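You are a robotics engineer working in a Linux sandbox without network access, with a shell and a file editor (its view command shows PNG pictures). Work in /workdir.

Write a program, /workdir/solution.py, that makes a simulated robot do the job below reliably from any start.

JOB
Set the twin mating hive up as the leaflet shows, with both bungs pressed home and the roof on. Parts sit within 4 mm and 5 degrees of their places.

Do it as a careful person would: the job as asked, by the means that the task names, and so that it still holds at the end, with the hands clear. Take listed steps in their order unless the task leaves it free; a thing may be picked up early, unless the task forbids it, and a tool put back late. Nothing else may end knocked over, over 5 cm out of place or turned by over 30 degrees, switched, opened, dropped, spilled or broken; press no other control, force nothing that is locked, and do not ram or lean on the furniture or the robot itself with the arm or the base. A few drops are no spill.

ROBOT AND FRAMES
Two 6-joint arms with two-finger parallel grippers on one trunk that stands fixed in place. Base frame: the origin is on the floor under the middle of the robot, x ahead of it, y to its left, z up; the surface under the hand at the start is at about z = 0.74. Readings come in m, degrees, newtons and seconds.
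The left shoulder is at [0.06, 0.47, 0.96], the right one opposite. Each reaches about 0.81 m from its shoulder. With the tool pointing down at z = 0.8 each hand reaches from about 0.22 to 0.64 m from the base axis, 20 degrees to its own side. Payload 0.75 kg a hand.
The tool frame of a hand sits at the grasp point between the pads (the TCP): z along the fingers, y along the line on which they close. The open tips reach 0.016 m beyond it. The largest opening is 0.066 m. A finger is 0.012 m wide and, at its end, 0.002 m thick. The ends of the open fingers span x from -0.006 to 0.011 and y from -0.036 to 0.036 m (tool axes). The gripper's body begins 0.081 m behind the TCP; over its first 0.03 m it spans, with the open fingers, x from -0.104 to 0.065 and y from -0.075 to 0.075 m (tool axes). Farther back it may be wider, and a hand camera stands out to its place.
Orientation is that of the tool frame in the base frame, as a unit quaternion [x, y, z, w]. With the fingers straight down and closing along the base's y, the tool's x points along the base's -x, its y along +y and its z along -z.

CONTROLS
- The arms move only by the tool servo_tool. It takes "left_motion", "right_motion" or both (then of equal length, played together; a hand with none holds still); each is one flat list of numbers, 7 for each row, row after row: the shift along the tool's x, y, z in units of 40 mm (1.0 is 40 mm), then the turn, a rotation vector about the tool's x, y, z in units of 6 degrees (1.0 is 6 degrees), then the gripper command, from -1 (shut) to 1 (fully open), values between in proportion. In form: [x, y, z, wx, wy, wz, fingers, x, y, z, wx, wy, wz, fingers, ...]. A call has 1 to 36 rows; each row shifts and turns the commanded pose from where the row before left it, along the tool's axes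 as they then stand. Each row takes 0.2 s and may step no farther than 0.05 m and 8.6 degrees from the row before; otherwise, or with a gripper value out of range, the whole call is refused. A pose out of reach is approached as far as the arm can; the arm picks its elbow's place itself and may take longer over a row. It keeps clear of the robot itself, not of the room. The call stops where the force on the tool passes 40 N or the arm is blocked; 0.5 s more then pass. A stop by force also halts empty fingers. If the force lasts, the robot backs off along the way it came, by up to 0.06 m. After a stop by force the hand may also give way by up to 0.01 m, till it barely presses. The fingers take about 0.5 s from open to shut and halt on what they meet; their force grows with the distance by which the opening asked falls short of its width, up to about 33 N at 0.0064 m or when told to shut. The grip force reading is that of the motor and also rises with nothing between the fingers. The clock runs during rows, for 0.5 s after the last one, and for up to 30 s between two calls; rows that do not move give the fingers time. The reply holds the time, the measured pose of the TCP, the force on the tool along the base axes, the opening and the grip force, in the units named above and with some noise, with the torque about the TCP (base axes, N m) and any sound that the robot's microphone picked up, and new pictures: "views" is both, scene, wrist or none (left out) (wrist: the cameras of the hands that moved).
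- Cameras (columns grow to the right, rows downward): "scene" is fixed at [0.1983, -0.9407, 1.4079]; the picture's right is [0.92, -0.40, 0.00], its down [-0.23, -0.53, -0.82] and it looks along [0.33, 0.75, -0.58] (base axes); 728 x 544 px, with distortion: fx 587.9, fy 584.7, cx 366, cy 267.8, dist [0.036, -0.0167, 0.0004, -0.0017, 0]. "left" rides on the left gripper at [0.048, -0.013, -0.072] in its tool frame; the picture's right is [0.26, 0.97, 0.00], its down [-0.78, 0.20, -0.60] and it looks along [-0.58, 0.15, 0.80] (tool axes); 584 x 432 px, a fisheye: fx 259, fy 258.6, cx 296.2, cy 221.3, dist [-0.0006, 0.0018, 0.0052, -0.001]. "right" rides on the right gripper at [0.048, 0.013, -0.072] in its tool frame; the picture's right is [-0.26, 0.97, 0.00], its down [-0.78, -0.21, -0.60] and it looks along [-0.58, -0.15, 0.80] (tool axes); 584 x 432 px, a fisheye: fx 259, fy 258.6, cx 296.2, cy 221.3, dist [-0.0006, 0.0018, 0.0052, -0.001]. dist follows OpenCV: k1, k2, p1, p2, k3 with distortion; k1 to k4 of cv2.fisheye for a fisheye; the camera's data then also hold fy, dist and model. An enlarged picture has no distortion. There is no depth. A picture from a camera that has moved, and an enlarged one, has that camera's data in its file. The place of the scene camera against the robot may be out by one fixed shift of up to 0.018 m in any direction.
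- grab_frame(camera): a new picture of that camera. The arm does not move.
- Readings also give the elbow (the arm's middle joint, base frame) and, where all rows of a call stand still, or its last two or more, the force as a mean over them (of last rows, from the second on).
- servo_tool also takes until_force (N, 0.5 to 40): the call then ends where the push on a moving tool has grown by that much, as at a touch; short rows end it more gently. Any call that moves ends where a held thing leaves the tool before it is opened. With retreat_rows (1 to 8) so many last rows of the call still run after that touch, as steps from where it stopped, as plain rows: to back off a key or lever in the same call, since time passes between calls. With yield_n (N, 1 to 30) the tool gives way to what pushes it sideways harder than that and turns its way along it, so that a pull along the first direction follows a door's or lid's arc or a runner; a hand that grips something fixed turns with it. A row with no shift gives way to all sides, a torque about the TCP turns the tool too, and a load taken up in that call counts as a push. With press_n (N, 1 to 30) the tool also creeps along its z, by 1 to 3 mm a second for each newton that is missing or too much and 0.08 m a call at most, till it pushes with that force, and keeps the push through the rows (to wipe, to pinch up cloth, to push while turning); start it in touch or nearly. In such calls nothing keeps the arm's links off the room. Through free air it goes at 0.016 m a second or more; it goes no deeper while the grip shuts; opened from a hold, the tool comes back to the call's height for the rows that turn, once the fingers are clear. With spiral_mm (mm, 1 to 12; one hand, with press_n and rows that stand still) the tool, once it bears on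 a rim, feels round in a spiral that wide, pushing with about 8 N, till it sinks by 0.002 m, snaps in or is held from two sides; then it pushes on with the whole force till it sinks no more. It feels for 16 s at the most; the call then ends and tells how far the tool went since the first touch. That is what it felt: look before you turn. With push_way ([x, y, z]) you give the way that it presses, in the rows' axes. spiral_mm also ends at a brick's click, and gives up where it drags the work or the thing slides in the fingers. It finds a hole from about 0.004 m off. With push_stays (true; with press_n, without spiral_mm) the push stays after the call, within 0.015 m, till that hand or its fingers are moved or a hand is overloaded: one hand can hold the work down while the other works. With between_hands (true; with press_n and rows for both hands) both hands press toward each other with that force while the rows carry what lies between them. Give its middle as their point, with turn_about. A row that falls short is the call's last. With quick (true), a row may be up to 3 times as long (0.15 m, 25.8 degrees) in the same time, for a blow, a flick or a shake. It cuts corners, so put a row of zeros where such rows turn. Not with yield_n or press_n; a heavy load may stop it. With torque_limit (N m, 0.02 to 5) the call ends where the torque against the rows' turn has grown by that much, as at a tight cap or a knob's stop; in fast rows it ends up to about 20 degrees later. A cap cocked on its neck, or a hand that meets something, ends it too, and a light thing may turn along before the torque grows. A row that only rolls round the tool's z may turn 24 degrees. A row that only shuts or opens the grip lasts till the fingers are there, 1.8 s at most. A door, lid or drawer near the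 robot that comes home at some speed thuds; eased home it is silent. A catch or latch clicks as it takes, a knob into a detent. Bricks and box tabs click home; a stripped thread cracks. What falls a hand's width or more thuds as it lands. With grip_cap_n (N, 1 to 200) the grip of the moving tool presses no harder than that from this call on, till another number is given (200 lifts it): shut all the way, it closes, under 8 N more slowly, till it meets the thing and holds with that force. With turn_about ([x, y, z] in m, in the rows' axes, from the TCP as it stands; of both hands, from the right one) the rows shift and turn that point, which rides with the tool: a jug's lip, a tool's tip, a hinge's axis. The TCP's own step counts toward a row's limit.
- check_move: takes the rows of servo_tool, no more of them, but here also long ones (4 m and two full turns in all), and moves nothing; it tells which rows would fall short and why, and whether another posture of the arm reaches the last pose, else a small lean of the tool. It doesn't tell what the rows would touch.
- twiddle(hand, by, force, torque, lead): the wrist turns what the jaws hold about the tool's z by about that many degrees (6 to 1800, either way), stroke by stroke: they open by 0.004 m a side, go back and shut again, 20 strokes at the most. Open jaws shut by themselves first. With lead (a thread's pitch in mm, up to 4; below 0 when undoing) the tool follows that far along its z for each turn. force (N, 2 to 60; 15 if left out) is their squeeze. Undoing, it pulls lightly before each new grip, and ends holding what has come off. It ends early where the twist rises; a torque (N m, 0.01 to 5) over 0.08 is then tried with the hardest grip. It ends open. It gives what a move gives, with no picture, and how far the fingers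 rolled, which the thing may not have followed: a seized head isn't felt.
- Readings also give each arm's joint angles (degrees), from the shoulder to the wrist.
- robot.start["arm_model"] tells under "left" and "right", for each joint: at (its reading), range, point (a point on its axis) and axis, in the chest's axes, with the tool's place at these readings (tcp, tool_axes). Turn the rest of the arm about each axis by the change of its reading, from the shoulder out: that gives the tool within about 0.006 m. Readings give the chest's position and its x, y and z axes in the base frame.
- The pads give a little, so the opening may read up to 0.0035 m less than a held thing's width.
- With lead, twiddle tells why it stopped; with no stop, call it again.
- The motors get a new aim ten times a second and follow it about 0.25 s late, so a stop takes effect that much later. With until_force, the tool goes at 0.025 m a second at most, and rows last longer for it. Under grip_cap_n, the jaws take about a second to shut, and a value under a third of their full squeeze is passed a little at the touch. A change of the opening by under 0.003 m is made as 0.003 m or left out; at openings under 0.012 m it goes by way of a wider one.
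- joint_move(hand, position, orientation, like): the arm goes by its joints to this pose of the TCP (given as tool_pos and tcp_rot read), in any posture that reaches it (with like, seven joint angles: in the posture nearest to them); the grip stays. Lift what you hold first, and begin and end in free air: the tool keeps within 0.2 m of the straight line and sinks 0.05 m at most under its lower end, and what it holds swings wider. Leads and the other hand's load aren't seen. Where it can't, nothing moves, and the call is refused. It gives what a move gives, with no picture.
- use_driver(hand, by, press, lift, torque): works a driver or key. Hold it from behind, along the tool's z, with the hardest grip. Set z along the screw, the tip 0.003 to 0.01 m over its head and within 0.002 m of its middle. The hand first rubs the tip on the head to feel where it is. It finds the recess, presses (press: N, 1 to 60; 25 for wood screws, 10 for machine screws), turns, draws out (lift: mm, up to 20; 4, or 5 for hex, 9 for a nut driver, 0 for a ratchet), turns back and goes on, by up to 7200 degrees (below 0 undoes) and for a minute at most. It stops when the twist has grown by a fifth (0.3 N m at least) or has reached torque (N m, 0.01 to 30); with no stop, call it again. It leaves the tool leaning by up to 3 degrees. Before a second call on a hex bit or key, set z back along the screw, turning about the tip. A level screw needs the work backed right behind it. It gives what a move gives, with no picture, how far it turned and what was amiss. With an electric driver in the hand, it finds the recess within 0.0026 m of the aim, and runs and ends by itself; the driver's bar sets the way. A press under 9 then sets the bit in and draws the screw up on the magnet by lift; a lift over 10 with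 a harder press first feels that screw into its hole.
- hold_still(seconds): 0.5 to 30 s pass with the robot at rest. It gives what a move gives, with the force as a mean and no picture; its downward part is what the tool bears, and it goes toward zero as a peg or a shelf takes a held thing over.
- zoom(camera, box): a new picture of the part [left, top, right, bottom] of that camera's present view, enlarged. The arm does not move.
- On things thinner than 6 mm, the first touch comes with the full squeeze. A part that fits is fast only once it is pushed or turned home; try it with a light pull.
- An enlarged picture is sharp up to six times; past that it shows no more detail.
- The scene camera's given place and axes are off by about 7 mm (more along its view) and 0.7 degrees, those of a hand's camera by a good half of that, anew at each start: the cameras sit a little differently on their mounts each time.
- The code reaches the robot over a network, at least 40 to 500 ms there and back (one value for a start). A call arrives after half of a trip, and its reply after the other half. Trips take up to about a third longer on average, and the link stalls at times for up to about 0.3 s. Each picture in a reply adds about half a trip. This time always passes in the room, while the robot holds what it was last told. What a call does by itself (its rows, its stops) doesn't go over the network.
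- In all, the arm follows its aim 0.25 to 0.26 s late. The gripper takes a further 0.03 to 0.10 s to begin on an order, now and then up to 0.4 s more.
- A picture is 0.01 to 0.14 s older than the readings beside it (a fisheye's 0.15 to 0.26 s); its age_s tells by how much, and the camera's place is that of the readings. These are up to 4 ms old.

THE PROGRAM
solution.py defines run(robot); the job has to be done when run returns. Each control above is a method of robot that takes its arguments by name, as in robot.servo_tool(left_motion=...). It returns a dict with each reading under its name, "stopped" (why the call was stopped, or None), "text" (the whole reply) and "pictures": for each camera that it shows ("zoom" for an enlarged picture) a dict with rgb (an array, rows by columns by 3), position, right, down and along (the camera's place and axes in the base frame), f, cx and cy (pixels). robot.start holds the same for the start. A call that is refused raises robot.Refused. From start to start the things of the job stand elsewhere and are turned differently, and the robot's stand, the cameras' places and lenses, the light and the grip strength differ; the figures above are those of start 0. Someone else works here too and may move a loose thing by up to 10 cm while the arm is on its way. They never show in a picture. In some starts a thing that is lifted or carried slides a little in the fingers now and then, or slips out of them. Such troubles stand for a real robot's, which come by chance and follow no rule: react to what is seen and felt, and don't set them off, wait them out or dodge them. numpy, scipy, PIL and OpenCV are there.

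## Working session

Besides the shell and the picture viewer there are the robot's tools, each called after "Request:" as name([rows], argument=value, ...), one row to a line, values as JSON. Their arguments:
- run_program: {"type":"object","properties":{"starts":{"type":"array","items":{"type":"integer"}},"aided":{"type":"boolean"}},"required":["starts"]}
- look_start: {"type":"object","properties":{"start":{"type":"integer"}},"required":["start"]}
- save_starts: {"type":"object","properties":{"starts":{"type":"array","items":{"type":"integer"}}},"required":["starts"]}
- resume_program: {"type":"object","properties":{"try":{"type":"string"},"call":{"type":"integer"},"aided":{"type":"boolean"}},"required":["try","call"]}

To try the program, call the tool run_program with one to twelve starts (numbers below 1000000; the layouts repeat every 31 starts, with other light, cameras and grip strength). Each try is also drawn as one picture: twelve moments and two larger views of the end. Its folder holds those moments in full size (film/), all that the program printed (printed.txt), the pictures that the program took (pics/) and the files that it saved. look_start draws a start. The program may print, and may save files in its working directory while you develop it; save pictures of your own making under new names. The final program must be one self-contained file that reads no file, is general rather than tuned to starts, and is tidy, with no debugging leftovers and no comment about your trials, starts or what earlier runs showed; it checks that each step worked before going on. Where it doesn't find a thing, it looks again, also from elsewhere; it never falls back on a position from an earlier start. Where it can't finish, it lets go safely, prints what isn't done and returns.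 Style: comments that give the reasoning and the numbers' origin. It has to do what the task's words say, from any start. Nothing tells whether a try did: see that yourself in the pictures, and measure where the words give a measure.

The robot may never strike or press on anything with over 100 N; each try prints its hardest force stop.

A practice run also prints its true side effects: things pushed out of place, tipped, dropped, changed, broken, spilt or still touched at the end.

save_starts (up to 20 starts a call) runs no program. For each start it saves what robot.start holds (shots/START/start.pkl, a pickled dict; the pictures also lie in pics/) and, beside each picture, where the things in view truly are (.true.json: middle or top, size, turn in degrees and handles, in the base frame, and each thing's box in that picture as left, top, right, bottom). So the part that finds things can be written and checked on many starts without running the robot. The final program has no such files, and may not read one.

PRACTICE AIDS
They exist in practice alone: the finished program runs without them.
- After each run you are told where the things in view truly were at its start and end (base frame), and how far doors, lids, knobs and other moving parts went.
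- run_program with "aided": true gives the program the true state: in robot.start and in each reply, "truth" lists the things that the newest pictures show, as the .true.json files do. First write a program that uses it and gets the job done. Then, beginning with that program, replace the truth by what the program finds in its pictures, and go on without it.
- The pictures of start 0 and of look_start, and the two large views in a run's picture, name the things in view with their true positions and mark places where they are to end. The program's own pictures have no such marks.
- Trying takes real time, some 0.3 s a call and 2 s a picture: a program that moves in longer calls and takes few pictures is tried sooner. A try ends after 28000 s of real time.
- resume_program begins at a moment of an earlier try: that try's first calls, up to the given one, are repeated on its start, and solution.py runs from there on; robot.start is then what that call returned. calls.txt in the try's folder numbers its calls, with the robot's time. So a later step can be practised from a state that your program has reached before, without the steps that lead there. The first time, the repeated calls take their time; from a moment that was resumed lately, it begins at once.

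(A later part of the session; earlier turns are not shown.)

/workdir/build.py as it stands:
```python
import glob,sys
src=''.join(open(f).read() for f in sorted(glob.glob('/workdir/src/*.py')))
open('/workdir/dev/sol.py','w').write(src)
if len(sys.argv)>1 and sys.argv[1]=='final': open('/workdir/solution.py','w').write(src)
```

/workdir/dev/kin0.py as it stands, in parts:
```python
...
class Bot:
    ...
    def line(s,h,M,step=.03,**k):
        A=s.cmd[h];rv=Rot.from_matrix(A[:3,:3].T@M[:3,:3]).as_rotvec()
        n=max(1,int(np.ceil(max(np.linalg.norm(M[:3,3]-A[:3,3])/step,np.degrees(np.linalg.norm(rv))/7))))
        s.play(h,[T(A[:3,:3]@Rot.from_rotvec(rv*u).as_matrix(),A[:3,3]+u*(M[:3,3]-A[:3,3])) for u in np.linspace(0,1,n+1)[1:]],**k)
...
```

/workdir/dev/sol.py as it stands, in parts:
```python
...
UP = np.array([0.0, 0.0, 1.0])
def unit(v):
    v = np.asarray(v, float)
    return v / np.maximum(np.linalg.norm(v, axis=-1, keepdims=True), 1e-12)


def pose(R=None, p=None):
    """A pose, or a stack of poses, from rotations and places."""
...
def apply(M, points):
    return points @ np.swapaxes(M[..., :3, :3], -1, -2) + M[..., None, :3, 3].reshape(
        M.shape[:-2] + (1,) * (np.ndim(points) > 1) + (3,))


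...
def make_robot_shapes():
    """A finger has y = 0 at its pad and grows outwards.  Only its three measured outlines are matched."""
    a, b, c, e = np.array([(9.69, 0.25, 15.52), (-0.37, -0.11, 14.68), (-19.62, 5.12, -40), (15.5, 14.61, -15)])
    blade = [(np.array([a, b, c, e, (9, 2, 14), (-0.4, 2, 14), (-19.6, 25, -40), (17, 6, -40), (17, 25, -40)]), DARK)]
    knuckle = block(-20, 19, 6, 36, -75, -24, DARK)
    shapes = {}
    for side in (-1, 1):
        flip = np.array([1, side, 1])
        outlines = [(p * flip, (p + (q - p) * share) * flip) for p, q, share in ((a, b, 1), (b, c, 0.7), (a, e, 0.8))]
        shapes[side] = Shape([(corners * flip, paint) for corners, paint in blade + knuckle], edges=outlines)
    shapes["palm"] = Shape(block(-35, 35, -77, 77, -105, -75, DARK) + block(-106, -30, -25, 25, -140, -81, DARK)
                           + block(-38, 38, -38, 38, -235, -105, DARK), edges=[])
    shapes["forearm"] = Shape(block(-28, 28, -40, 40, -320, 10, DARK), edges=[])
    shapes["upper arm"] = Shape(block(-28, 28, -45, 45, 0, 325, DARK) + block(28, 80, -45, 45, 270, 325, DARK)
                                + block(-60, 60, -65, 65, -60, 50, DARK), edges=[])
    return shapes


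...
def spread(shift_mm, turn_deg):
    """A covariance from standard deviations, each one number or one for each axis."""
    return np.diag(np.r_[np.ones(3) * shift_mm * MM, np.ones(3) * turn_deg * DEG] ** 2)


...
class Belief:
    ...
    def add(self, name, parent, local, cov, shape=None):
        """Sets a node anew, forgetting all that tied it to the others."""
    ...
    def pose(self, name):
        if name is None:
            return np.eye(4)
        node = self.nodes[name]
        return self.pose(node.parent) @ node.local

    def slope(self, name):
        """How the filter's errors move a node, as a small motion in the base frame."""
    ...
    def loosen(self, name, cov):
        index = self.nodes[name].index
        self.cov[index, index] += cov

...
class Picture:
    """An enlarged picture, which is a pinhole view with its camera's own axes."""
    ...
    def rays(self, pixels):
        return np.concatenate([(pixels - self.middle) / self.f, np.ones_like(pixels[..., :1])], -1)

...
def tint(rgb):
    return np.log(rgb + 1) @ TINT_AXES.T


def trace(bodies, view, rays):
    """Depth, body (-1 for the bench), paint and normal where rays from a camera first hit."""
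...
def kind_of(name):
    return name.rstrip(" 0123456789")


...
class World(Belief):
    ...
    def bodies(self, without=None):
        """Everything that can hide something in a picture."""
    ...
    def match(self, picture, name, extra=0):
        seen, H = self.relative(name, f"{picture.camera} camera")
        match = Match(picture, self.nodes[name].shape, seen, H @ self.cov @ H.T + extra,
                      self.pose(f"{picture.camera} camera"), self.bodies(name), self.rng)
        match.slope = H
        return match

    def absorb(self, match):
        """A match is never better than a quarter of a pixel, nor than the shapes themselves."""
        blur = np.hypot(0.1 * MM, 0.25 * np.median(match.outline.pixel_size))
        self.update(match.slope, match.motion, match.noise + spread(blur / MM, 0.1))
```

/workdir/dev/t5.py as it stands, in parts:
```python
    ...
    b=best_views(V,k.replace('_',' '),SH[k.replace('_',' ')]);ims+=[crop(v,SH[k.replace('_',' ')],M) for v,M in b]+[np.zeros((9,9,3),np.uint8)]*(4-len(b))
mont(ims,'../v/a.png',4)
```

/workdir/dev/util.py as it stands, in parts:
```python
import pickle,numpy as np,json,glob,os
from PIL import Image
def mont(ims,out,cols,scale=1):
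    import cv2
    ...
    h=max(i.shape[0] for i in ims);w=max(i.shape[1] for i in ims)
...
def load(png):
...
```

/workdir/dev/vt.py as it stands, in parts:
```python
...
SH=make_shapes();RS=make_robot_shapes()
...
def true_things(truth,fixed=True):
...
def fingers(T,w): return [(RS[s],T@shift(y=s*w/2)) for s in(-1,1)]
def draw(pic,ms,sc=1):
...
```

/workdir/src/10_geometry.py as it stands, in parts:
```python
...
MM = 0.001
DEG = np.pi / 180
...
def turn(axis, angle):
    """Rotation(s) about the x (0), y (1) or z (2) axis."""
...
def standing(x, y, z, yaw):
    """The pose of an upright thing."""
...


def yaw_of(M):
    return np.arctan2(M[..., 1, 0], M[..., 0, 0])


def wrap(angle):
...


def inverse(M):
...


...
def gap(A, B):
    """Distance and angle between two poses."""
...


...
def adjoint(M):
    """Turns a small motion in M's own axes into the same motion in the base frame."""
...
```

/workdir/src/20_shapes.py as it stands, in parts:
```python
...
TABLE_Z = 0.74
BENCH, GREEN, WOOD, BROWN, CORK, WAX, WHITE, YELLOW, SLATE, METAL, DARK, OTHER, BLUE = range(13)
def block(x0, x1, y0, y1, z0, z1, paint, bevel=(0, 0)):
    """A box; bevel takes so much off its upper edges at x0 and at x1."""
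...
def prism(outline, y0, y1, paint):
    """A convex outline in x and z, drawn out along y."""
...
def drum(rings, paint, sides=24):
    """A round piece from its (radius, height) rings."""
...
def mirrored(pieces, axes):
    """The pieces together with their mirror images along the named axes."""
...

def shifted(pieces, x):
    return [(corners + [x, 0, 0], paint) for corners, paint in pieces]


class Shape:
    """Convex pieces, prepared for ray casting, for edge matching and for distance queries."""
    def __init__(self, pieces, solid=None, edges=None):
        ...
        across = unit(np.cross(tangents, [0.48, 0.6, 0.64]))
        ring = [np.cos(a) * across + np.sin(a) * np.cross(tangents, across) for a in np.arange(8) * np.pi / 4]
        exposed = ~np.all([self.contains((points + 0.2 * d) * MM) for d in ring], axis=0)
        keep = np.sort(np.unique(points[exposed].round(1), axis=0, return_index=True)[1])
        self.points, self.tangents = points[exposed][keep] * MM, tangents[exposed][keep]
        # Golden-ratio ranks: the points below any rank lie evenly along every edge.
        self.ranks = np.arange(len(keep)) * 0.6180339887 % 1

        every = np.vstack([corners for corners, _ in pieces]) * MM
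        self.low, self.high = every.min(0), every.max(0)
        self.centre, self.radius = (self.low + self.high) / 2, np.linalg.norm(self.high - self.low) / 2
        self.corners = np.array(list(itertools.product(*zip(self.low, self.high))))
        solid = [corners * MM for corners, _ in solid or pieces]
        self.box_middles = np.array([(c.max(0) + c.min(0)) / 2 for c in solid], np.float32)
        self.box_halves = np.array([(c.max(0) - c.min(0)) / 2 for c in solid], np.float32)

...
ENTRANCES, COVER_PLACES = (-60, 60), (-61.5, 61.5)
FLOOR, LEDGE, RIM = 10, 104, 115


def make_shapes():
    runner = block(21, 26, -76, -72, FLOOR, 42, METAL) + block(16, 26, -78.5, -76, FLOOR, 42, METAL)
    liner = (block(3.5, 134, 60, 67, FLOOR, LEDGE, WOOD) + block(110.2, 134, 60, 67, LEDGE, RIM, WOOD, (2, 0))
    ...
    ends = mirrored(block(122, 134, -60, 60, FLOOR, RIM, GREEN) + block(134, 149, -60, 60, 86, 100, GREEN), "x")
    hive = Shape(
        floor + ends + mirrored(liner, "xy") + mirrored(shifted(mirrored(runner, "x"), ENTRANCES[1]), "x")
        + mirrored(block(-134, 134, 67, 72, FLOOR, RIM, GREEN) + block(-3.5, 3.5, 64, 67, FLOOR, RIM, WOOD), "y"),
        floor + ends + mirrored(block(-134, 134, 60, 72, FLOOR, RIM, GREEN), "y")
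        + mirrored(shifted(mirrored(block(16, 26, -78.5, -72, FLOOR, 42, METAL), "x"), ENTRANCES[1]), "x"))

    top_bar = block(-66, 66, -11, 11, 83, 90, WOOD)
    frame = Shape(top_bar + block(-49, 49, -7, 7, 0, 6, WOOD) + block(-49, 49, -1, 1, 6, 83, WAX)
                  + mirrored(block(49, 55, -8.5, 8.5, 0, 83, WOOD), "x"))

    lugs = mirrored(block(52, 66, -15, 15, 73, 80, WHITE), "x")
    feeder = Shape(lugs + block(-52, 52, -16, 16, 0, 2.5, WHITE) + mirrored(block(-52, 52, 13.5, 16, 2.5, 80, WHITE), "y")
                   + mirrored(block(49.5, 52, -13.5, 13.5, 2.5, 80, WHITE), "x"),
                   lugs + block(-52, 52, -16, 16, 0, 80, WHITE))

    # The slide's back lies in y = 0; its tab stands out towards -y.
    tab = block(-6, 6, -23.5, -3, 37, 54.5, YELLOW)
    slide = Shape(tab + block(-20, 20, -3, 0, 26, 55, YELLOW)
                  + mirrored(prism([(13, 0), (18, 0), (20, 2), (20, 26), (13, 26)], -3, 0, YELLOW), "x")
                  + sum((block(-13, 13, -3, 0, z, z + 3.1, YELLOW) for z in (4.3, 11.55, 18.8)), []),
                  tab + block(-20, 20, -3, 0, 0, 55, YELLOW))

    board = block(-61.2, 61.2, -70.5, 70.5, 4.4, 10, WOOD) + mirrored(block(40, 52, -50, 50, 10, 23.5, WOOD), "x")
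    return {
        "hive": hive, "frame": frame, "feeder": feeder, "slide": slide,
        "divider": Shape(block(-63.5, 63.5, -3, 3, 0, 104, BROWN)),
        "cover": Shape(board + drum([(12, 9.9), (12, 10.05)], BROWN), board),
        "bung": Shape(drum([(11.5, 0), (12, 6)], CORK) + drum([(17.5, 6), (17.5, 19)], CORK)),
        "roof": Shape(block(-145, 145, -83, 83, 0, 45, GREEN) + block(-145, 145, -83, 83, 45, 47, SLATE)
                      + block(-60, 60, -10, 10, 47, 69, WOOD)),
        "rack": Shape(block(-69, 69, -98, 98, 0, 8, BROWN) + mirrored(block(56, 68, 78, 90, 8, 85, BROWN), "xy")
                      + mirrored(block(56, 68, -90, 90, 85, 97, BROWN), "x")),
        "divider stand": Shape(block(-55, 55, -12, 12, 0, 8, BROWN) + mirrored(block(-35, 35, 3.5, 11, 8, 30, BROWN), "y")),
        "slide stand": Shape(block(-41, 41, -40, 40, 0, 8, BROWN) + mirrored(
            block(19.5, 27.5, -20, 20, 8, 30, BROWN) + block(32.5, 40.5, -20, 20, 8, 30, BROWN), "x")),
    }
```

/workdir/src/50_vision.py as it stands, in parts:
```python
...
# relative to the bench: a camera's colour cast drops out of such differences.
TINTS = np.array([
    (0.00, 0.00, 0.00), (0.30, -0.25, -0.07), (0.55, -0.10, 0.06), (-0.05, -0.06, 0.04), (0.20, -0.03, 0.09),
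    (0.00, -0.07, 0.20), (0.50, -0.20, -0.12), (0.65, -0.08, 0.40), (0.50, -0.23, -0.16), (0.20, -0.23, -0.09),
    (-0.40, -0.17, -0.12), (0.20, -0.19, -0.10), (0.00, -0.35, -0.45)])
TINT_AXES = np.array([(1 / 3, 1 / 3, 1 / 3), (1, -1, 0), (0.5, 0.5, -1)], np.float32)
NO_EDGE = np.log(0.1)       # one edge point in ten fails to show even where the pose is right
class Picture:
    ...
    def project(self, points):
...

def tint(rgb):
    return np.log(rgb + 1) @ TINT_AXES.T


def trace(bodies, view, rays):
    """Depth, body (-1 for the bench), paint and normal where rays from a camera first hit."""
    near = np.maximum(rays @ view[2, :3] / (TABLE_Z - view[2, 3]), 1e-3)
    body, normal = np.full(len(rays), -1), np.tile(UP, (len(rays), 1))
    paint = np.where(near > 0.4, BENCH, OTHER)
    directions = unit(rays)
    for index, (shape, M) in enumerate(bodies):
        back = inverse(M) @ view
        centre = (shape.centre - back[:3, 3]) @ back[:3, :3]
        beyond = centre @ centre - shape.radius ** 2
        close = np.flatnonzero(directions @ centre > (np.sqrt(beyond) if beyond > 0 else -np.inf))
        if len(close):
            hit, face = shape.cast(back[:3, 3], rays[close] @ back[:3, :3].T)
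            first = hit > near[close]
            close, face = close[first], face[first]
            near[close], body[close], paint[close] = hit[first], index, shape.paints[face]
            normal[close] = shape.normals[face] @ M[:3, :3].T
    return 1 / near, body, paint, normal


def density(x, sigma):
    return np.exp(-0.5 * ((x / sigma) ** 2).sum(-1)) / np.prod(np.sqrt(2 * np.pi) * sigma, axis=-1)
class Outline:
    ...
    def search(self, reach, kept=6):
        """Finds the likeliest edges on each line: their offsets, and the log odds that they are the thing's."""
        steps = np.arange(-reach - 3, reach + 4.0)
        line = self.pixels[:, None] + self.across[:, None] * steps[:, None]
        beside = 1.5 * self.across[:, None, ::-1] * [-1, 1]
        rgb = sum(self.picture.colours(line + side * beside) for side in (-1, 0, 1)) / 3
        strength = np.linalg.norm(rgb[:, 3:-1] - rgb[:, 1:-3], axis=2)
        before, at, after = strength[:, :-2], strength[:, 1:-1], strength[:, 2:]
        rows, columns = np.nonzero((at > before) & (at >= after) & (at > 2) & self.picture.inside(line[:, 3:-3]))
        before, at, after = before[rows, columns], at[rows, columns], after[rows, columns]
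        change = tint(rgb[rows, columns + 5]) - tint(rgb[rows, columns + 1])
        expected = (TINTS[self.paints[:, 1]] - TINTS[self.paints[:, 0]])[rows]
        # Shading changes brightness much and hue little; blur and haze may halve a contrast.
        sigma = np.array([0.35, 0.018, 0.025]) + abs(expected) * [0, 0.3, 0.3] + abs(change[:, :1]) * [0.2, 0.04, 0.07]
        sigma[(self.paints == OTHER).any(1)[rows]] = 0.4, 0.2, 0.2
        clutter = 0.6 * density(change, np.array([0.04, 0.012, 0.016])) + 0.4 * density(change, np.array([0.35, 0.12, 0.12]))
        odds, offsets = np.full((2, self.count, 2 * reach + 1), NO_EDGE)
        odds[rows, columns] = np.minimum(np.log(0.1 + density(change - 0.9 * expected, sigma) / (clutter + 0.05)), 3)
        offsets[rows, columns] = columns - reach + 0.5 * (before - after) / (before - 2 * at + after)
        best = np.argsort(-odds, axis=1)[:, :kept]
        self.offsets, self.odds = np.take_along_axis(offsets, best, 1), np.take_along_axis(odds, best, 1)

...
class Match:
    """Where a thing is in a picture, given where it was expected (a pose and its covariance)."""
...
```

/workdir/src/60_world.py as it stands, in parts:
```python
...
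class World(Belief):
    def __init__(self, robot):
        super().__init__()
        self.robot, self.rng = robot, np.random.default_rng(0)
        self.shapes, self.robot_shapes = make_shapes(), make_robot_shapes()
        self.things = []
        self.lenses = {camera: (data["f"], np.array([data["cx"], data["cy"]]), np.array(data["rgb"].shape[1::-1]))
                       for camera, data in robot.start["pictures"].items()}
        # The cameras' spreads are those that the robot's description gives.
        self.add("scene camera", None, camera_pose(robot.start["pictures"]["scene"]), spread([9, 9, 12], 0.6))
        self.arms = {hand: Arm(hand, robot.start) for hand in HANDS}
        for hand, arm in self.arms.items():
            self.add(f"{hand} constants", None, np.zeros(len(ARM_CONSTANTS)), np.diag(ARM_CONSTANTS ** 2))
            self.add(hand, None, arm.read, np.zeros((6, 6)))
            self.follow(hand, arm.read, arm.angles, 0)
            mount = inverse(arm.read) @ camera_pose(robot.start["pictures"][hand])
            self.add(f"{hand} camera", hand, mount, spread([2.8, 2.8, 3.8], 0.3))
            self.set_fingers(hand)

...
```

View /workdir/v/a.png

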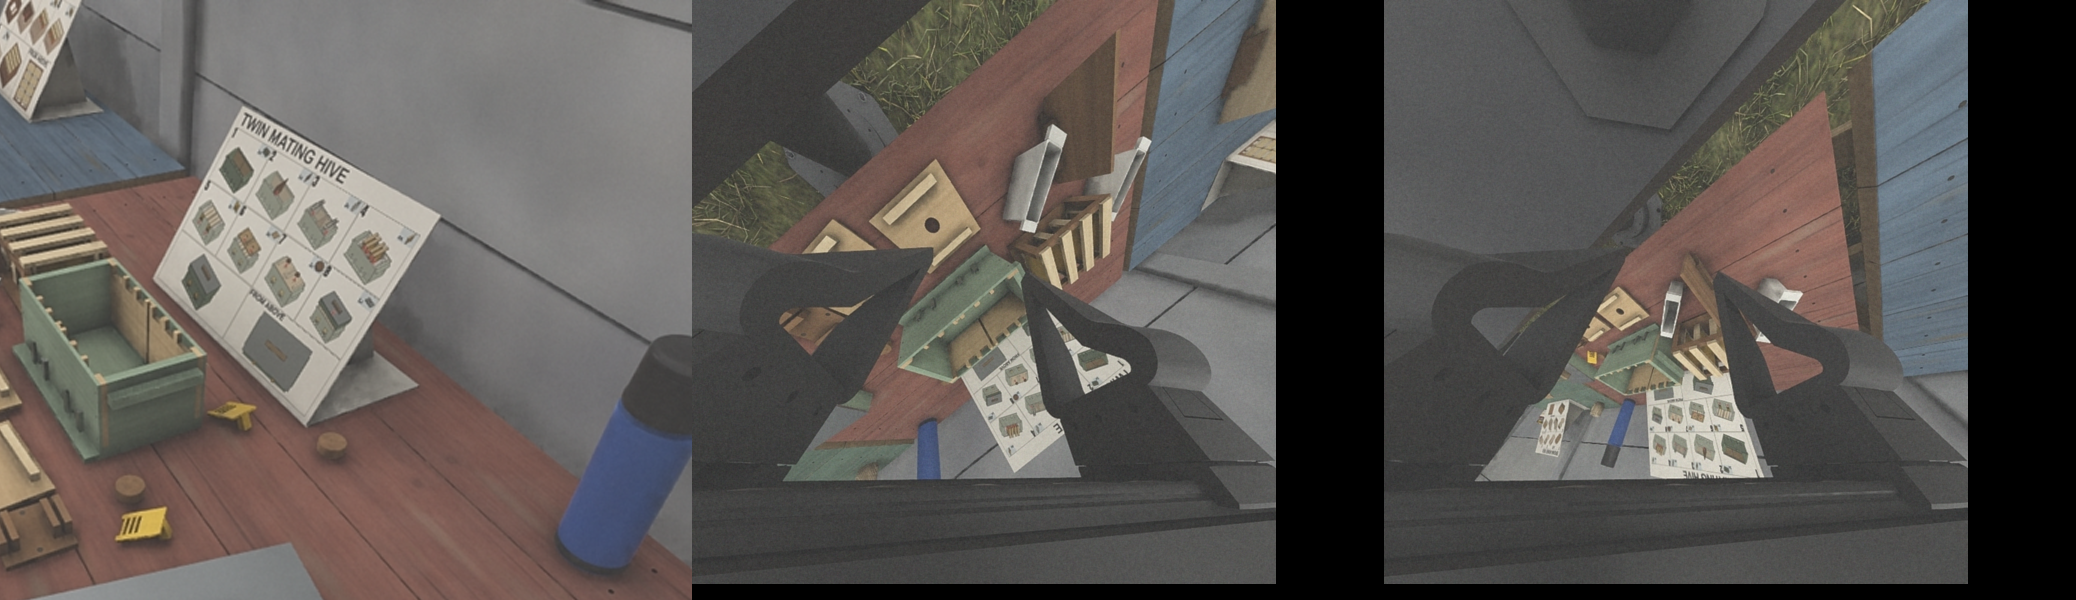

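```bash
cd /workdir/dev && cat > t6.py <<'EOF'
from vt import *
V=pickle.load(open('views.pkl','rb'));v=V[0];pic=Picture(v['data'],'scene');C=v['V']
def ray(x,y):return C[:3,:3]@pic.rays(np.array([(x+400+.5)/1.5-.5,(y+.5)/1.5-.5]))
def on(x,y,n,d):r=ray(x,y);return C[:3,3]+r*(d-n@C[:3,3])/(n@r)
bl,br=on(155,283,UP,.742),on(304,425,UP,.742);e=unit(bl-br);np.set_printoptions(precision=3)
print(bl,br,np.linalg.norm(bl-br),on(242,106,e,e@bl),on(440,215,e,e@br),on(419,385,UP,.742))
f=on(598,552,UP,.74);print('flask',f,on(556,545,UP,.74),on(640,560,UP,.74));n=unit((f-C[:3,3])*[1,1,0]);print(on(682,350,n,n@f),on(660,402,n,n@f))
# bench corners from hand view 6
v=V[6];pic=Picture(v['data'],'left');C=v['V']
def ray(x,y):return C[:3,:3]@pic.rays(np.array([x,y],float))
print('bench',on(1825-1384,92,UP,.74),on(1857-1384,330,UP,.74),on(1640-1384,247,UP,.74))
EOF
python t6.py
```

```text
[0.691 0.232 0.742] [ 0.711 -0.174  0.742] 0.4058421400812157 [0.835 0.239 1.009] [ 0.865 -0.166  1.003] [ 0.904 -0.168  0.742]
flask [ 0.886 -0.487  0.74 ] [ 0.851 -0.46   0.74 ] [ 0.918 -0.515  0.74 ]
[ 0.879 -0.472  1.002] [ 0.88  -0.475  0.944]
bench [0.222 0.601 0.74 ] [0.694 0.598 0.74 ] [0.224 0.27  0.74 ]
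```

```bash
cd /workdir && python - <<'EOF'
s=open('/workdir/src/20_shapes.py').read()
s=s.replace('''block(-49, 49, -7, 7, 0, 6, WOOD) + block(-49, 49, -1, 1, 6, 83, WAX)
                  + mirrored(block(49, 55, -8.5, 8.5, 0, 83, WOOD), "x"))''','''block(-46, 46, -7, 7, 0, 6, WOOD) + block(-46, 46, -0.8, 0.8, 6, 83, WAX)
                  + mirrored(block(46, 52, -9, 9, 0, 83, WOOD), "x"))''')
a=s.index('        "roof": Shape(')
s=s[:a]+'''        "roof": Shape(block(-145, 145, -83, 83, 0, 46, GREEN) + block(-145, 145, -83, 83, 46, 47, SLATE)
                      + block(-60, 60, -10, 10, 47, 69, WOOD)),
        "rack": Shape(block(-69, 69, -98, 98, 0, 8, BROWN) + mirrored(block(56, 68, 74, 90, 8, 84, BROWN), "xy")
                      + mirrored(block(56, 68, -90, 90, 84, 97, BROWN), "x")),
        "divider stand": Shape(block(-50, 50, -12, 12, 0, 8, BROWN) + mirrored(block(-35, 35, 3.5, 11.5, 8, 28.5, BROWN), "y")),
        "slide stand": Shape(block(-41, 41, -39, 39, 0, 8, BROWN) + mirrored(
            block(19, 28, -22, 22, 8, 28.5, BROWN) + block(32.5, 41, -22, 22, 8, 28.5, BROWN), "x")),
        "leaflet": Shape(prism([(0, 2), (150, 266), (153, 264), (4, 2)], -203, 203, WHITE) + block(0, 195, -203, 203, 0, 2, WHITE),
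                         sum((block(15 * i, 195, -203, 203, 0, 26.6 * (i + 1), WHITE) for i in range(10)), [])),
        "flask": Shape(drum([(42, 0), (42, 200)], BLUE) + drum([(42, 200), (42, 258)], DARK)),
    }
'''
s=s.replace("block(-6, 6, -23.5, -3, 37, 54.5, YELLOW)","block(-6, 6, -23.3, -3, 37, 55, YELLOW)").replace("70.5, 4.4, 10, WOOD)","70.5, 4.5, 10, WOOD)")
open('/workdir/src/20_shapes.py','w').write(s)
EOF
python build.py; cd dev; cat >> vt.py <<'EOF'
class Fake: pass
def shot(s):
    """start, truth and the undistorted scene picture"""
    import json
    r=pickle.load(open(f'/workdir/shots/{s}/start.pkl','rb'));seen={}
    for c in('scene','left','right'):
        for t in json.load(open(f'/workdir/shots/{s}/pics/000_{c}.true.json'))['things']:seen[t['name'],tuple(t['centre'])]=t
    p=r['pictures']['scene'];K=np.array([[p['f'],0,p['cx']-.5],[0,p['fy'],p['cy']-.5],[0,0,1]]);K2=K.copy();K2[1,1]=p['f']
    return r,list(seen.values()),dict(rgb=cv2.undistort(p['rgb'],K,np.array(p['dist']),None,K2),f=p['f'],cx=p['cx'],cy=p['cy'])
NA='BENCH GREEN WOOD BROWN CORK WAX WHITE YELLOW SLATE METAL DARK OTHER BLUE'.split()
EOF
cat > t7.py <<'EOF'
from vt import *
R=[]
def stats(pic,V,bodies):
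    g=np.stack(np.meshgrid(np.arange(0,pic.size[0],2.),np.arange(0,pic.size[1],2.)),-1);rays=pic.rays(g.reshape(-1,2))
    d,b,p,n=trace(bodies,V,rays);X=apply(V,rays*d[:,None]);p[(b<0)&~((X[:,0]>.3)&(X[:,0]<.66)&(abs(X[:,1])<.44))]=OTHER;p=p.reshape(g.shape[:2]);t=tint(pic.rgb[::2,::2]);o=np.full((13,6),np.nan)
    for k in range(13):
        m=cv2.erode((p==k).astype(np.uint8),np.ones((3,3),np.uint8))>0
        if m.sum()>8:o[k,:3]=np.median(t[m],0);o[k,3:]=1.48*np.median(abs(t[m]-o[k,:3]),0)
    b=o[0,:3].copy();o[:,:3]-=b;o[0,:3]=b;return o
for s in range(20):
    rb=Fake();rb.start,tr,d=shot(s);W=World(rb);pic=Picture(d,'scene');TH=true_things(tr)
    for n,(k,M) in enumerate(TH):W.add(f'{k} {n}',None,M,spread([.4,.4,.05],[.02,.02,.4]),W.shapes[k])
    for n in sorted([n for n in W.nodes if kind_of(n) in('hive','cover','roof','frame','feeder')],key=lambda x:kind_of(x)!='hive'):
        m=W.match(pic,n)
        if m.count>30 and m.support>.35:W.absorb(m)
    R.append(stats(pic,W.pose('scene camera'),W.bodies()))
Hd=[stats(Picture(v['data'],v['cam']),v['V'],[(SH[kind_of(n)],M) for n,M in v['things'].items()]+[b for T,w in v['hands'].values() for b in fingers(T,w)]) for v in pickle.load(open('views.pkl','rb'))[1::4] if v['cam']!='scene']
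for A in(np.array(R),np.array(Hd)):
    print()
    for k in range(11):
        if np.isfinite(A[:,k,0]).sum()>2:print('%-7s'%NA[k],np.nanmedian(A[:,k,:3],0),'lo',np.nanpercentile(A[:,k,:3],5,0),'hi',np.nanpercentile(A[:,k,:3],95,0),'within',np.nanmedian(A[:,k,3:],0))
EOF
OMP_NUM_THREADS=1 python t7.py
```

```text
BENCH   [4.77 0.32 0.28] lo [4.62 0.27 0.21] hi [4.94 0.37 0.33] within [0.08 0.02 0.02]
GREEN   [ 0.01 -0.38 -0.15] lo [-0.09 -0.4  -0.16] hi [ 0.1  -0.36 -0.14] within [0.15 0.01 0.01]
WOOD    [ 0.34 -0.17  0.05] lo [ 0.21 -0.21  0.02] hi [ 0.44 -0.16  0.06] within [0.22 0.02 0.04]
BROWN   [-0.23 -0.11  0.02] lo [-0.26 -0.12 -0.  ] hi [-0.11 -0.1   0.05] within [0.11 0.02 0.04]
CORK    [ 0.05 -0.09  0.09] lo [-0.01 -0.1   0.07] hi [ 0.12 -0.07  0.11] within [0.05 0.01 0.02]
WAX     [-0.14 -0.14  0.19] lo [-0.36 -0.18  0.06] hi [ 0.03 -0.11  0.35] within [0.06 0.01 0.04]
WHITE   [ 0.29 -0.28 -0.19] lo [ 0.18 -0.31 -0.22] hi [ 0.49 -0.26 -0.17] within [0.2  0.01 0.01]
YELLOW  [ 0.27 -0.13  0.56] lo [ 0.1  -0.19  0.48] hi [ 0.36 -0.11  0.66] within [0.08 0.01 0.05]
SLATE   [ 0.25 -0.32 -0.26] lo [ 0.08 -0.34 -0.28] hi [ 0.42 -0.31 -0.24] within [0.07 0.01 0.01]
DARK    [-0.2  -0.3  -0.24] lo [-0.36 -0.33 -0.26] hi [-0.15 -0.28 -0.22] within [0.22 0.01 0.02]

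BENCH   [4.64 0.29 0.24] lo [4.48 0.27 0.22] hi [4.83 0.35 0.31] within [0.09 0.03 0.02]
GREEN   [ 0.14 -0.36 -0.14] lo [-0.13 -0.39 -0.16] hi [ 0.19 -0.35 -0.12] within [0.11 0.01 0.01]
WOOD    [ 0.44 -0.17  0.05] lo [ 0.21 -0.21 -0.  ] hi [ 0.6  -0.14  0.08] within [0.18 0.02 0.03]
BROWN   [-0.17 -0.11  0.03] lo [-0.29 -0.15 -0.05] hi [-0.02 -0.08  0.07] within [0.12 0.02 0.04]
CORK    [ 0.08 -0.08  0.09] lo [ 0.04 -0.1   0.08] hi [ 0.13 -0.07  0.1 ] within [0.04 0.01 0.01]
WAX     [-0.21 -0.13  0.13] lo [-0.44 -0.21 -0.01] hi [-0.1  -0.11  0.23] within [0.04 0.01 0.04]
WHITE   [ 0.19 -0.27 -0.19] lo [ 0.03 -0.3  -0.21] hi [ 0.44 -0.26 -0.17] within [0.31 0.01 0.02]
YELLOW  [ 0.42 -0.12  0.55] lo [ 0.06 -0.18  0.34] hi [ 0.47 -0.11  0.61] within [0.02 0.01 0.03]
SLATE   [ 0.25 -0.31 -0.25] lo [ 0.02 -0.33 -0.27] hi [ 0.43 -0.29 -0.23] within [0.04 0.01 0.01]
METAL   [-0.05 -0.32 -0.15] lo [-0.18 -0.36 -0.18] hi [-0.   -0.31 -0.13] within [0.05 0.02 0.02]
DARK    [-0.41 -0.28 -0.22] lo [-0.55 -0.32 -0.27] hi [-0.34 -0.27 -0.21] within [0.1  0.01 0.02]
```

```bash
cd /workdir && python - <<'EOF'
s=open('/workdir/src/50_vision.py').read()
a=s.index("TINTS = np.array([");b=s.index("TINT_AXES")
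s=s[:a]+'''TINTS = np.array([
    (0.00, 0.00, 0.00), (0.08, -0.37, -0.15), (0.38, -0.17, 0.05), (-0.20, -0.11, 0.02), (0.06, -0.085, 0.09),
    (-0.15, -0.14, 0.22), (0.30, -0.28, -0.19), (0.30, -0.13, 0.55), (0.25, -0.32, -0.26), (-0.05, -0.32, -0.15),
    (-0.40, -0.29, -0.23), (0.10, -0.29, -0.20), (-0.15, -0.60, -0.80)], np.float32)
'''+s[b:]
s=s.replace("change - 0.9 * expected","change - 0.7 * expected").replace("abs(expected) * [0, 0.3, 0.3]","abs(expected) * [0, 0.25, 0.25]").replace("blur and haze may halve a contrast","so near an edge, blur leaves about 0.7 of a contrast")
s=s.replace('''def tint(rgb):
    return np.log(rgb + 1) @ TINT_AXES.T
''','''def tint(rgb):
    return np.log(rgb + 1) @ TINT_AXES.T


def bench_tint(picture, before):
    """The bench is the one big red surface: a mean shift from its last known tint finds it again."""
    tints = tint(picture.rgb[::6, ::6]).reshape(-1, 3)
    for window in (0.09, 0.06, 0.05):
        near = np.linalg.norm(tints[:, 1:] - before[1:], axis=1) < window
        if near.mean() > 0.04:
            before = np.median(tints[near], axis=0)
    return before


def paint_labels(picture, bench):
    """Each pixel's likeliest paint.  Shade darkens a paint and draws its hue towards grey."""
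    tints = tint(cv2.GaussianBlur(picture.rgb, (0, 0), 0.8)) - bench.astype(np.float32)
    best, labels = np.full(tints.shape[:2], 25, np.float32), np.full(tints.shape[:2], OTHER, np.uint8)
    for paint in (BENCH, GREEN, WOOD, BROWN, CORK, WAX, WHITE, YELLOW, SLATE, DARK, BLUE):
        sigma = np.float32([0.2, 0.025, 0.02]) + abs(TINTS[paint] - TINTS[OTHER]) * np.float32([0, 0.06, 0.12])
        misfit = (((tints - TINTS[paint]) / sigma) ** 2).sum(2)
        labels[misfit < best] = paint
        np.minimum(best, misfit, out=best)
    return labels
''')
open('/workdir/src/50_vision.py','w').write(s)
s=open('/workdir/src/20_shapes.py').read()
s=s.replace('''        every = np.vstack([corners for corners, _ in pieces]) * MM
''','''        self.pieces = pieces
        every = np.vstack([corners for corners, _ in pieces]) * MM
        self.hull = every[ConvexHull(every).vertices]
''')
s=s.replace('''def shifted(pieces, x):
    return [(corners + [x, 0, 0], paint)''','''def shifted(pieces, x=0, y=0, z=0):
    return [(corners + [x, y, z], paint)''')
s=s.replace("    return {\n","    shapes = {\n").replace('''DARK)),
    }
''','''DARK)),
    }
    for whole, parts in GROUPS.items():
        shapes[whole] = Shape(sum((shifted(shapes[kind].pieces, *place) for kind, place in parts), []))
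    return shapes
''')
s=s.replace('''FLOOR, LEDGE, RIM = 10, 104, 115
''','''FLOOR, LEDGE, RIM = 10, 104, 115
# Things that come on a stand are looked for together with it.
GROUPS = {"full rack": [("rack", (0, 0, 0))] + [("frame", (0, y, 14)) for y in (-72, -24, 24, 72)],
          "standing divider": [("divider stand", (0, 0, 0)), ("divider", (0, 0, 8))]}
''')
open('/workdir/src/20_shapes.py','w').write(s)
s=open('/workdir/src/60_world.py').read()
s=s.replace('''        self.things = []
''','''        self.things = []
        self.bench = {camera: np.array([4.7, 0.31, 0.27]) for camera in robot.start["pictures"]}
''')
open('/workdir/src/60_world.py','w').write(s)
EOF
cat > src/62_search.py <<'EOF'


# ---------------------------------------------------------------------------------------------
# Finding a thing whose place is unknown: poses are proposed where its colours show and no known
# thing explains them, and the best few are put to the test of the edges.
# ---------------------------------------------------------------------------------------------

# The labels that a kind's pixels may get, lit or in shade; the first is the one that seeds the search.
COLOURS = {
    "hive": (GREEN, WOOD, BROWN), "roof": (SLATE, GREEN, WOOD, BROWN, CORK), "leaflet": (WHITE, SLATE, GREEN, WOOD, DARK),
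    "flask": (BLUE, DARK), "cover": (WOOD, BROWN, CORK), "feeder": (WHITE, SLATE, DARK), "slide": (YELLOW, WAX),
    "bung": (CORK, BROWN), "frame": (WOOD, WAX, BROWN, CORK, YELLOW), "full rack": (WOOD, WAX, BROWN, CORK, YELLOW),
    **dict.fromkeys(("divider", "standing divider", "rack", "divider stand", "slide stand"), (BROWN, CORK, WOOD))}
EXPLAINED = BLUE + 1
# Nothing that the job needs can lie outside this part of the bench: it is more than the arms reach.
BENCH_LOW, BENCH_HIGH = np.array([0.2, -0.85]), np.array([1.0, 0.8])


def level_spread(M, along_mm, up_mm, tip_deg, yaw_deg):
    """A covariance in a thing's own axes from spreads along and across the bench."""
    R = np.kron(np.eye(2), M[:3, :3])
    return R.T @ spread([along_mm, along_mm, up_mm], [tip_deg, tip_deg, yaw_deg]) @ R


class Search:
    """Looks through one picture for things that the world does not hold yet."""

    def __init__(self, world, picture):
        self.world, self.picture = world, picture
        world.bench[picture.camera] = bench_tint(picture, world.bench[picture.camera])
        self.labels = paint_labels(picture, world.bench[picture.camera])

    def unexplained(self, view):
        labels = self.labels.copy()
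        for name in self.world.things:
            seen = inverse(view) @ self.world.pose(name)
            mask = np.zeros(labels.shape, np.uint8)
            for corners, _ in self.world.nodes[name].shape.pieces:
                points = apply(seen, corners * MM)
                if points[:, 2].min() > 0.02:
                    cv2.fillConvexPoly(mask, cv2.convexHull(np.rint(self.picture.project(points)).astype(np.int32)), 1)
            mask = cv2.dilate(mask, np.ones((5, 5), np.uint8))
            labels[(mask > 0) & np.isin(labels, COLOURS[kind_of(name)])] = EXPLAINED
        return np.pad(labels, 1, constant_values=EXPLAINED)

    def propose(self, kind, tumbled, count):
        """Poses at which the thing's silhouette is filled with its colours and ringed by others."""
        picture, rng, shape = self.picture, self.world.rng, self.world.shapes[kind]
        view = self.world.pose(f"{picture.camera} camera")
        labels = self.unexplained(view)
        inner_score, outer_score = np.full(EXPLAINED + 1, -1.0), np.full(EXPLAINED + 1, 0.3)
        inner_score[[DARK, EXPLAINED]], outer_score[[BENCH, DARK, EXPLAINED]] = -0.1, (0.6, 0.1, 0.2)
        inner_score[list(COLOURS[kind])], outer_score[COLOURS[kind][0]] = 0.6, -0.6
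        inner_score[COLOURS[kind][0]] = 1
        inner = shape.points[rng.choice(len(shape.points), 70)]
        inner += (shape.points[rng.choice(len(shape.points), 70)] - inner) * rng.uniform(0.03, 0.3, (70, 1))
        angles = np.arange(12) * np.pi / 6
        ways = np.stack([np.cos(angles), np.sin(angles)], 1)

        def label_at(pixels):
            x, y = np.clip(np.rint(pixels).astype(int) + 1, 0, picture.size + 1).T
            return labels[y, x].T

        def rate(poses):
            seen = inverse(view) @ poses
            hull = picture.project(apply(seen, shape.hull))
            rim = np.take_along_axis(hull, (hull @ ways.T).argmax(1)[..., None], 1)
            step = (2 + 0.004 * picture.f / np.maximum(seen[:, 2, 3], 0.03))[:, None, None]
            ring = np.concatenate([rim + step * ways, (rim + np.roll(rim, 1, 1) + step * (ways + np.roll(ways, 1, 0))) / 2], 1)
            return inner_score[label_at(picture.project(apply(seen, inner)))].mean(1) + outer_score[label_at(ring)].mean(1)

        def rested(R, lift):
            return TABLE_Z + lift - (R[:, 2] @ shape.hull.T).min(1)

        rows, columns = np.nonzero(cv2.erode((labels == COLOURS[kind][0]).astype(np.uint8), np.ones((2, 2), np.uint8)))
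        if not len(rows):
            return []
        # Small patches get more than their share of seeds, so that a big one cannot crowd them out.
        crowd = cv2.blur((labels == COLOURS[kind][0]).astype(np.float32), (41, 41))[rows, columns] ** -1
        tries = 8000 if tumbled else 4000
        seeds = rng.choice(len(rows), tries, p=crowd / crowd.sum())
        rays = picture.rays(np.stack([columns[seeds], rows[seeds]], 1) - 1.0) @ view[:3, :3].T
        R = Rotation.random(tries, rng).as_matrix() if tumbled else turn(2, rng.uniform(-np.pi, np.pi, tries))
        lift = rng.uniform(0, tumbled, tries) ** 2 / max(tumbled, 1e-9)
        spot = (R @ inner[rng.choice(len(inner), tries), :, None])[..., 0]
        place = view[:3, 3] + rays * ((rested(R, lift) + spot[:, 2] - view[2, 3]) / rays[:, 2])[:, None] - spot
        good = (rays[:, 2] < 0) & ((place[:, :2] > BENCH_LOW) & (place[:, :2] < BENCH_HIGH)).all(1)
        poses, lift = pose(R, place)[good], lift[good]
        if not len(poses):
            return []
        rating = rate(poses)
        best = np.argsort(-rating)[:150 if tumbled else 60]
        poses, lift, rating = poses[best], lift[best], rating[best]
        for scale in np.geomspace(1, 0.15, 40):
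            turns = rng.normal(size=(len(poses), 3)) * scale * [0.3 * bool(tumbled), 0.3 * bool(tumbled), 0.3]
            R = Rotation.from_rotvec(turns).as_matrix() @ poses[:, :3, :3]
            place = apply(poses, shape.centre) - R @ shape.centre + rng.normal(size=(len(poses), 3)) * scale * shape.radius / 7
            place[:, 2] = rested(R, lift)
            trial = rate(pose(R, place))
            poses[trial > rating], rating = pose(R, place)[trial > rating], np.maximum(trial, rating)
        chosen = []
        for i in np.argsort(-rating):
            if rating[i] > max(0.3, rating.max() - 0.45) and len(chosen) < count and all(
                    not self.alike(kind, poses[i], other) for other in chosen):
                chosen.append(poses[i])
        return chosen

    def alike(self, kind, A, B):
        centre = self.world.shapes[kind].centre
        if np.linalg.norm(apply(A, centre) - apply(B, centre)) > 0.012:
            return False
        if kind in ("bung", "flask"):
            return A[:3, 2] @ B[:3, 2] > 0.95
        angle = gap(A, B)[1] if kind in ("hive", "slide", "leaflet") else min(gap(A, B)[1], gap(A @ HALF_TURN, B)[1])
        return angle < 18 * DEG

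    def find(self, kind, tumbled=0.0):
        """The best matches, best first.  tumbled: it may lie any way up, and up to so high over the bench."""
        world, camera = self.world, f"{self.picture.camera} camera"
        guesses = self.propose(kind, tumbled, 20 if tumbled else 6)
        if kind == "hive":
            guesses += [M @ HALF_TURN for M in guesses[:2]]
        view, others, matches = world.pose(camera), world.bodies(), []
        for M in guesses:
            # Along the bench the guess itself is the doubt; in height and tilt the camera's is, too.
            H = adjoint(inverse(M)) @ world.slope(camera)
            reach = 3 + 35 * world.shapes[kind].radius
            cov = level_spread(M, reach, *((3 + tumbled / MM / 2, 12, 12) if tumbled else (0.2, 0.1, 7)))
            upright = level_spread(M, 0, 1 / MM, 1 / DEG, 0)
            match = Match(self.picture, world.shapes[kind], inverse(view) @ M, cov + upright @ H @ world.cov @ H.T @ upright,
                          view, others, world.rng, tries=40)
            if match.count >= 25:
                match.found = view @ match.seen
                match.merit = match.score - 3 / np.sqrt(match.count)
                matches.append(match)
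        return sorted(matches, key=lambda match: -match.merit)
EOF
python - <<'EOF'
s=open('/workdir/src/10_geometry.py').read()
s=s.replace('''def yaw_of(M):''','''HALF_TURN = standing(0, 0, 0, np.pi)


def yaw_of(M):''')
open('/workdir/src/10_geometry.py','w').write(s)
EOF
python build.py; cd dev; cat > t8.py <<'EOF'
from vt import *
ims=[]
for s in map(int,sys.argv[1:]):
    rb=Fake();rb.start,tr,d=shot(s);W=World(rb);pic=Picture(d,'scene');TH=true_things(tr);S=Search(W,pic);line=[];ms=[];t0=time.time()
    TH+=[({'rack':'full rack','divider stand':'standing divider'}[k],M) for k,M in TH if k in('rack','divider stand')]
    for n,k in enumerate(['hive','leaflet','roof','flask','full rack','cover','cover','feeder','feeder','standing divider','slide stand','bung','bung']):
        c=S.find(k)
        if not c:line.append(k[:5]+' -');continue
        m=c[0];e=[np.linalg.norm(M[:2,3]-m.found[:2,3]) for kk,M in TH if kk==k];ok=min(e,default=0)<.05
        if k=='hive':ok=ok and abs(wrap(yaw_of(m.found)-yaw_of([M for kk,M in TH if kk==k][0])))<.1
        alt=[x.merit for x in c if not S.alike(k,x.found,m.found)]
        line.append('%s%s %.2f/%.1f'%('' if ok else 'XX',k[:5],m.support,m.merit)+(' (%.1f)'%alt[0] if alt and k=='hive' else ''));ms.append(m)
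        if k=='leaflet':line[-1]+=' @%s %.0f'%(m.found[:2,3],yaw_of(m.found)/DEG)
        if ok and m.support>.35:
            M=m.found;W.add(f'{k} {n}',None,standing(M[0,3],M[1,3],TABLE_Z,yaw_of(M)),level_spread(M,5,.2,.1,3),W.shapes[k]);W.things.append(f'{k} {n}');m=W.match(pic,f'{k} {n}')
            if m.count:W.loosen(f'{k} {n}',level_spread(M,50,0,0,20));W.absorb(m)
    print(s,'%.0fs'%(time.time()-t0),'; '.join(line));ims.append(draw(pic,ms))
    if s==0:
        pal=np.array([(150,40,40),(0,200,0),(255,220,150),(90,50,0),(255,120,0),(150,150,0),(255,255,255),(255,255,0),(120,160,220),(0,0,0),(40,40,40),(255,0,255),(0,0,255)],np.uint8);ims.append(pal[S.labels])
mont(ims[:4],'../v/a.png',2)
EOF
OMP_NUM_THREADS=1 python t8.py 0 1 2 3 4 5 6 7 8 9 & OMP_NUM_THREADS=1 python t8.py 10 11 12 13 14 15 16 17 18 19 > t8b.txt; wait; cat t8b.txt; OMP_NUM_THREADS=1 python t8.py 0 6 7 >/dev/null
```

```text
0 3s hive 0.48/-0.4 (-0.8); leafl 0.10/-2.0 @[ 0.81 -0.08] -25; roof 0.98/2.0; flask 0.58/0.1; full  0.34/-0.8; cover 0.90/1.7; cover 0.77/0.9; XXfeede 0.23/-1.5; XXfeede 0.23/-1.4; stand 0.52/-0.2; XXslide 0.27/-1.4; bung 0.73/0.2; bung 0.60/-0.6
1 3s XXhive 0.59/0.0 (-0.1); leafl 0.41/-0.5 @[ 0.92 -0.11] 179; roof 0.85/1.5; flask 0.42/-0.6; full  0.39/-0.9; cover 0.94/1.6; XXcover 0.32/-1.3; feede 0.71/0.5; XXfeede 0.29/-1.3; XXstand 0.37/-1.1; slide 0.64/0.2; bung 0.67/-0.2; XXbung 0.34/-1.4
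2 3s hive 0.58/0.1 (0.0); leafl 0.19/-1.5 @[ 0.79 -0.07] 7; roof 0.96/2.0; flask 0.37/-0.8; XXfull  0.18/-1.8; cover 0.82/1.2; cover 0.58/0.4; feede 0.70/0.7; XXfeede 0.19/-1.7; XXstand 0.35/-1.2; slide 0.85/1.2; bung 0.79/0.5; bung 0.66/-0.0
3 3s hive 0.68/0.5 (0.4); leafl 0.28/-0.8 @[0.78 0.04] 1; roof 0.67/0.8; flask 0.53/-0.4; full  0.77/0.7; cover 0.80/1.3; cover 0.91/1.2; feede 0.82/1.1; feede 0.82/1.1; stand 0.66/0.0; slide 0.78/0.7; bung 0.70/-0.0; bung -
4 3s hive 0.70/0.6 (0.4); leafl 0.41/-0.4 @[0.94 0.13] -179; roof 0.88/1.8; flask 0.51/-0.2; full  0.47/-0.7; cover 0.61/0.4; XXcover 0.20/-1.8; feede 0.63/0.2; XXfeede 0.08/-2.1; stand 0.56/-0.1; XXslide 0.20/-1.8; bung 0.69/0.1; bung 0.70/0.1
5 3s hive 0.70/0.8 (0.3); leafl 0.26/-1.3 @[0.95 0.11] -86; roof 0.98/2.2; flask 0.40/-0.8; XXfull  0.22/-1.5; cover 0.83/1.1; cover 0.74/0.8; XXfeede 0.26/-1.4; XXfeede 0.27/-1.4; stand 0.28/-1.4; slide 0.88/1.0; bung 0.73/-0.0; bung 0.67/-0.2
6 2s XXhive 0.10/-2.0 (-2.1); leafl 0.38/-0.6 @[0.89 0.06] 174; roof 0.92/2.1; flask 0.31/-1.1; XXfull  0.13/-1.9; cover 0.69/0.4; cover 0.70/0.5; feede 0.78/0.9; feede 0.76/0.8; XXstand 0.31/-1.5; XXslide 0.29/-1.3; bung 0.69/0.1; bung 0.67/-0.3
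7 2s XXhive 0.58/0.1 (0.0); leafl 0.15/-1.8 @[0.8  0.15] -59; roof 0.95/2.2; flask 0.50/-0.2; full  0.48/-0.4; cover 0.87/1.7; cover 0.79/1.1; XXfeede 0.28/-1.3; XXfeede 0.29/-1.4; stand 0.41/-0.7; XXslide 0.31/-1.4; bung 0.59/-0.4; bung 0.59/-0.2
8 3s hive 0.61/0.1 (0.0); leafl 0.11/-2.0 @[ 0.96 -0.01] 153; roof 0.98/2.1; flask 0.41/-0.7; XXfull  0.18/-1.7; cover 0.82/1.2; cover 0.72/0.7; feede 0.75/0.9; XXfeede 0.28/-1.3; XXstand 0.31/-1.2; slide 0.66/0.1; bung 0.73/0.2; bung 0.67/-0.1
9 3s hive 0.68/0.6 (-0.1); leafl 0.22/-1.7 @[ 1.   -0.04] 124; roof 0.95/2.3; flask 0.23/-1.4; XXfull  0.23/-1.6; cover 0.97/2.0; cover 0.84/1.4; feede 0.74/0.8; XXfeede 0.21/-1.6; XXstand 0.63/-0.2; slide 0.73/0.5; bung 0.60/-0.4; bung 0.57/-0.8
10 3s hive 0.64/0.4 (0.3); leafl 0.17/-1.6 @[ 0.98 -0.06] 95; roof 0.96/2.2; flask 0.53/-0.2; full  0.22/-1.5; cover 0.73/0.7; cover 0.70/0.6; feede 0.60/0.0; XXfeede 0.23/-1.5; XXstand 0.57/-0.6; slide 0.74/0.5; bung 0.72/-0.0; XXbung 0.31/-1.5
11 2s XXhive 0.21/-1.6 (-1.6); leafl 0.62/-0.1 @[ 0.76 -0.1 ] 0; XXroof 0.27/-1.4; flask 0.58/0.0; full  0.44/-0.7; cover 0.73/0.5; cover 0.68/0.6; feede 0.85/1.3; XXfeede 0.18/-1.6; stand 0.73/0.3; slide 0.69/0.3; bung 0.65/-0.1; bung 0.26/-1.9
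12 3s hive 0.65/0.5 (0.3); leafl 0.38/-0.7 @[ 0.89 -0.08] 178; roof 0.79/1.2; flask 0.34/-0.9; full  0.77/1.0; cover 0.81/1.0; cover 0.66/0.3; feede 0.94/1.3; feede 0.77/1.1; stand 0.87/1.1; slide 0.30/-1.4; XXbung 0.36/-1.6; XXbung 0.37/-1.6
13 3s XXhive 0.15/-1.9 (-1.9); leafl 0.15/-1.8 @[0.9 0.2] -113; roof 0.68/0.8; flask 0.33/-1.0; XXfull  0.24/-1.4; cover 0.94/1.8; XXcover 0.44/-0.9; XXfeede 0.35/-1.1; feede 0.64/0.3; stand 0.59/-0.3; XXslide 0.47/-1.0; bung 0.56/-0.4; bung 0.66/-0.2
14 3s XXhive 0.16/-1.7 (-1.9); leafl 0.42/-0.2 @[0.74 0.07] 2; roof 0.94/2.1; flask 0.70/0.6; full  0.56/0.1; cover 0.90/1.6; XXcover 0.23/-1.6; feede 0.75/0.8; XXfeede 0.14/-1.9; stand 0.45/-0.7; XXslide 0.29/-1.3; bung 0.80/0.5; bung 0.68/0.1
15 3s hive 0.63/0.4 (-0.0); leafl 0.81/0.7 @[ 0.8  -0.16] -0; roof 0.96/2.3; flask 0.42/-0.8; XXfull  0.19/-1.7; cover 0.75/1.1; cover 0.75/0.8; feede -; feede -; stand 0.66/0.1; slide 0.58/-0.1; bung 0.65/0.1; bung 0.68/0.0
16 3s hive 0.58/-0.0 (-0.3); leafl 0.16/-1.8 @[ 0.98 -0.15] 142; roof 0.96/2.1; flask 0.37/-0.8; XXfull  0.17/-1.8; cover 0.77/0.7; cover 0.83/1.0; XXfeede 0.24/-1.5; XXfeede 0.26/-1.4; XXstand 0.34/-1.2; slide 0.60/0.1; bung 0.67/0.0; bung 0.79/0.5
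17 3s hive 0.43/-0.7 (-1.8); leafl 0.51/0.4 @[ 0.71 -0.03] -3; roof 0.92/1.9; flask 0.27/-1.2; full  0.37/-1.0; cover 0.80/0.8; XXcover 0.34/-1.2; feede 0.72/0.8; feede 0.65/0.2; stand 0.61/-0.1; slide 0.59/-0.3; bung 0.70/-0.0; bung 0.54/-0.8
18 3s hive 0.45/-0.6 (-1.9); leafl 0.36/-0.7 @[0.99 0.05] 180; roof 0.96/2.2; flask 0.34/-0.9; full  0.64/0.3; cover 0.84/1.4; cover 0.83/0.5; feede 0.79/0.8; feede 0.54/-0.6; stand 0.64/-0.1; slide 0.63/0.3; bung 0.76/0.2; bung 0.67/-0.1
19 3s XXhive 0.48/-0.5 (-0.5); leafl 0.55/-0.3 @[ 0.77 -0.14] -2; roof 0.79/0.8; flask 0.61/0.3; XXfull  0.16/-1.8; cover 0.83/1.6; cover 0.78/1.1; feede 0.77/0.8; feede 0.56/0.2; stand 0.55/-0.2; slide 0.71/0.4; bung 0.53/-0.5; bung 0.41/-1.1
```

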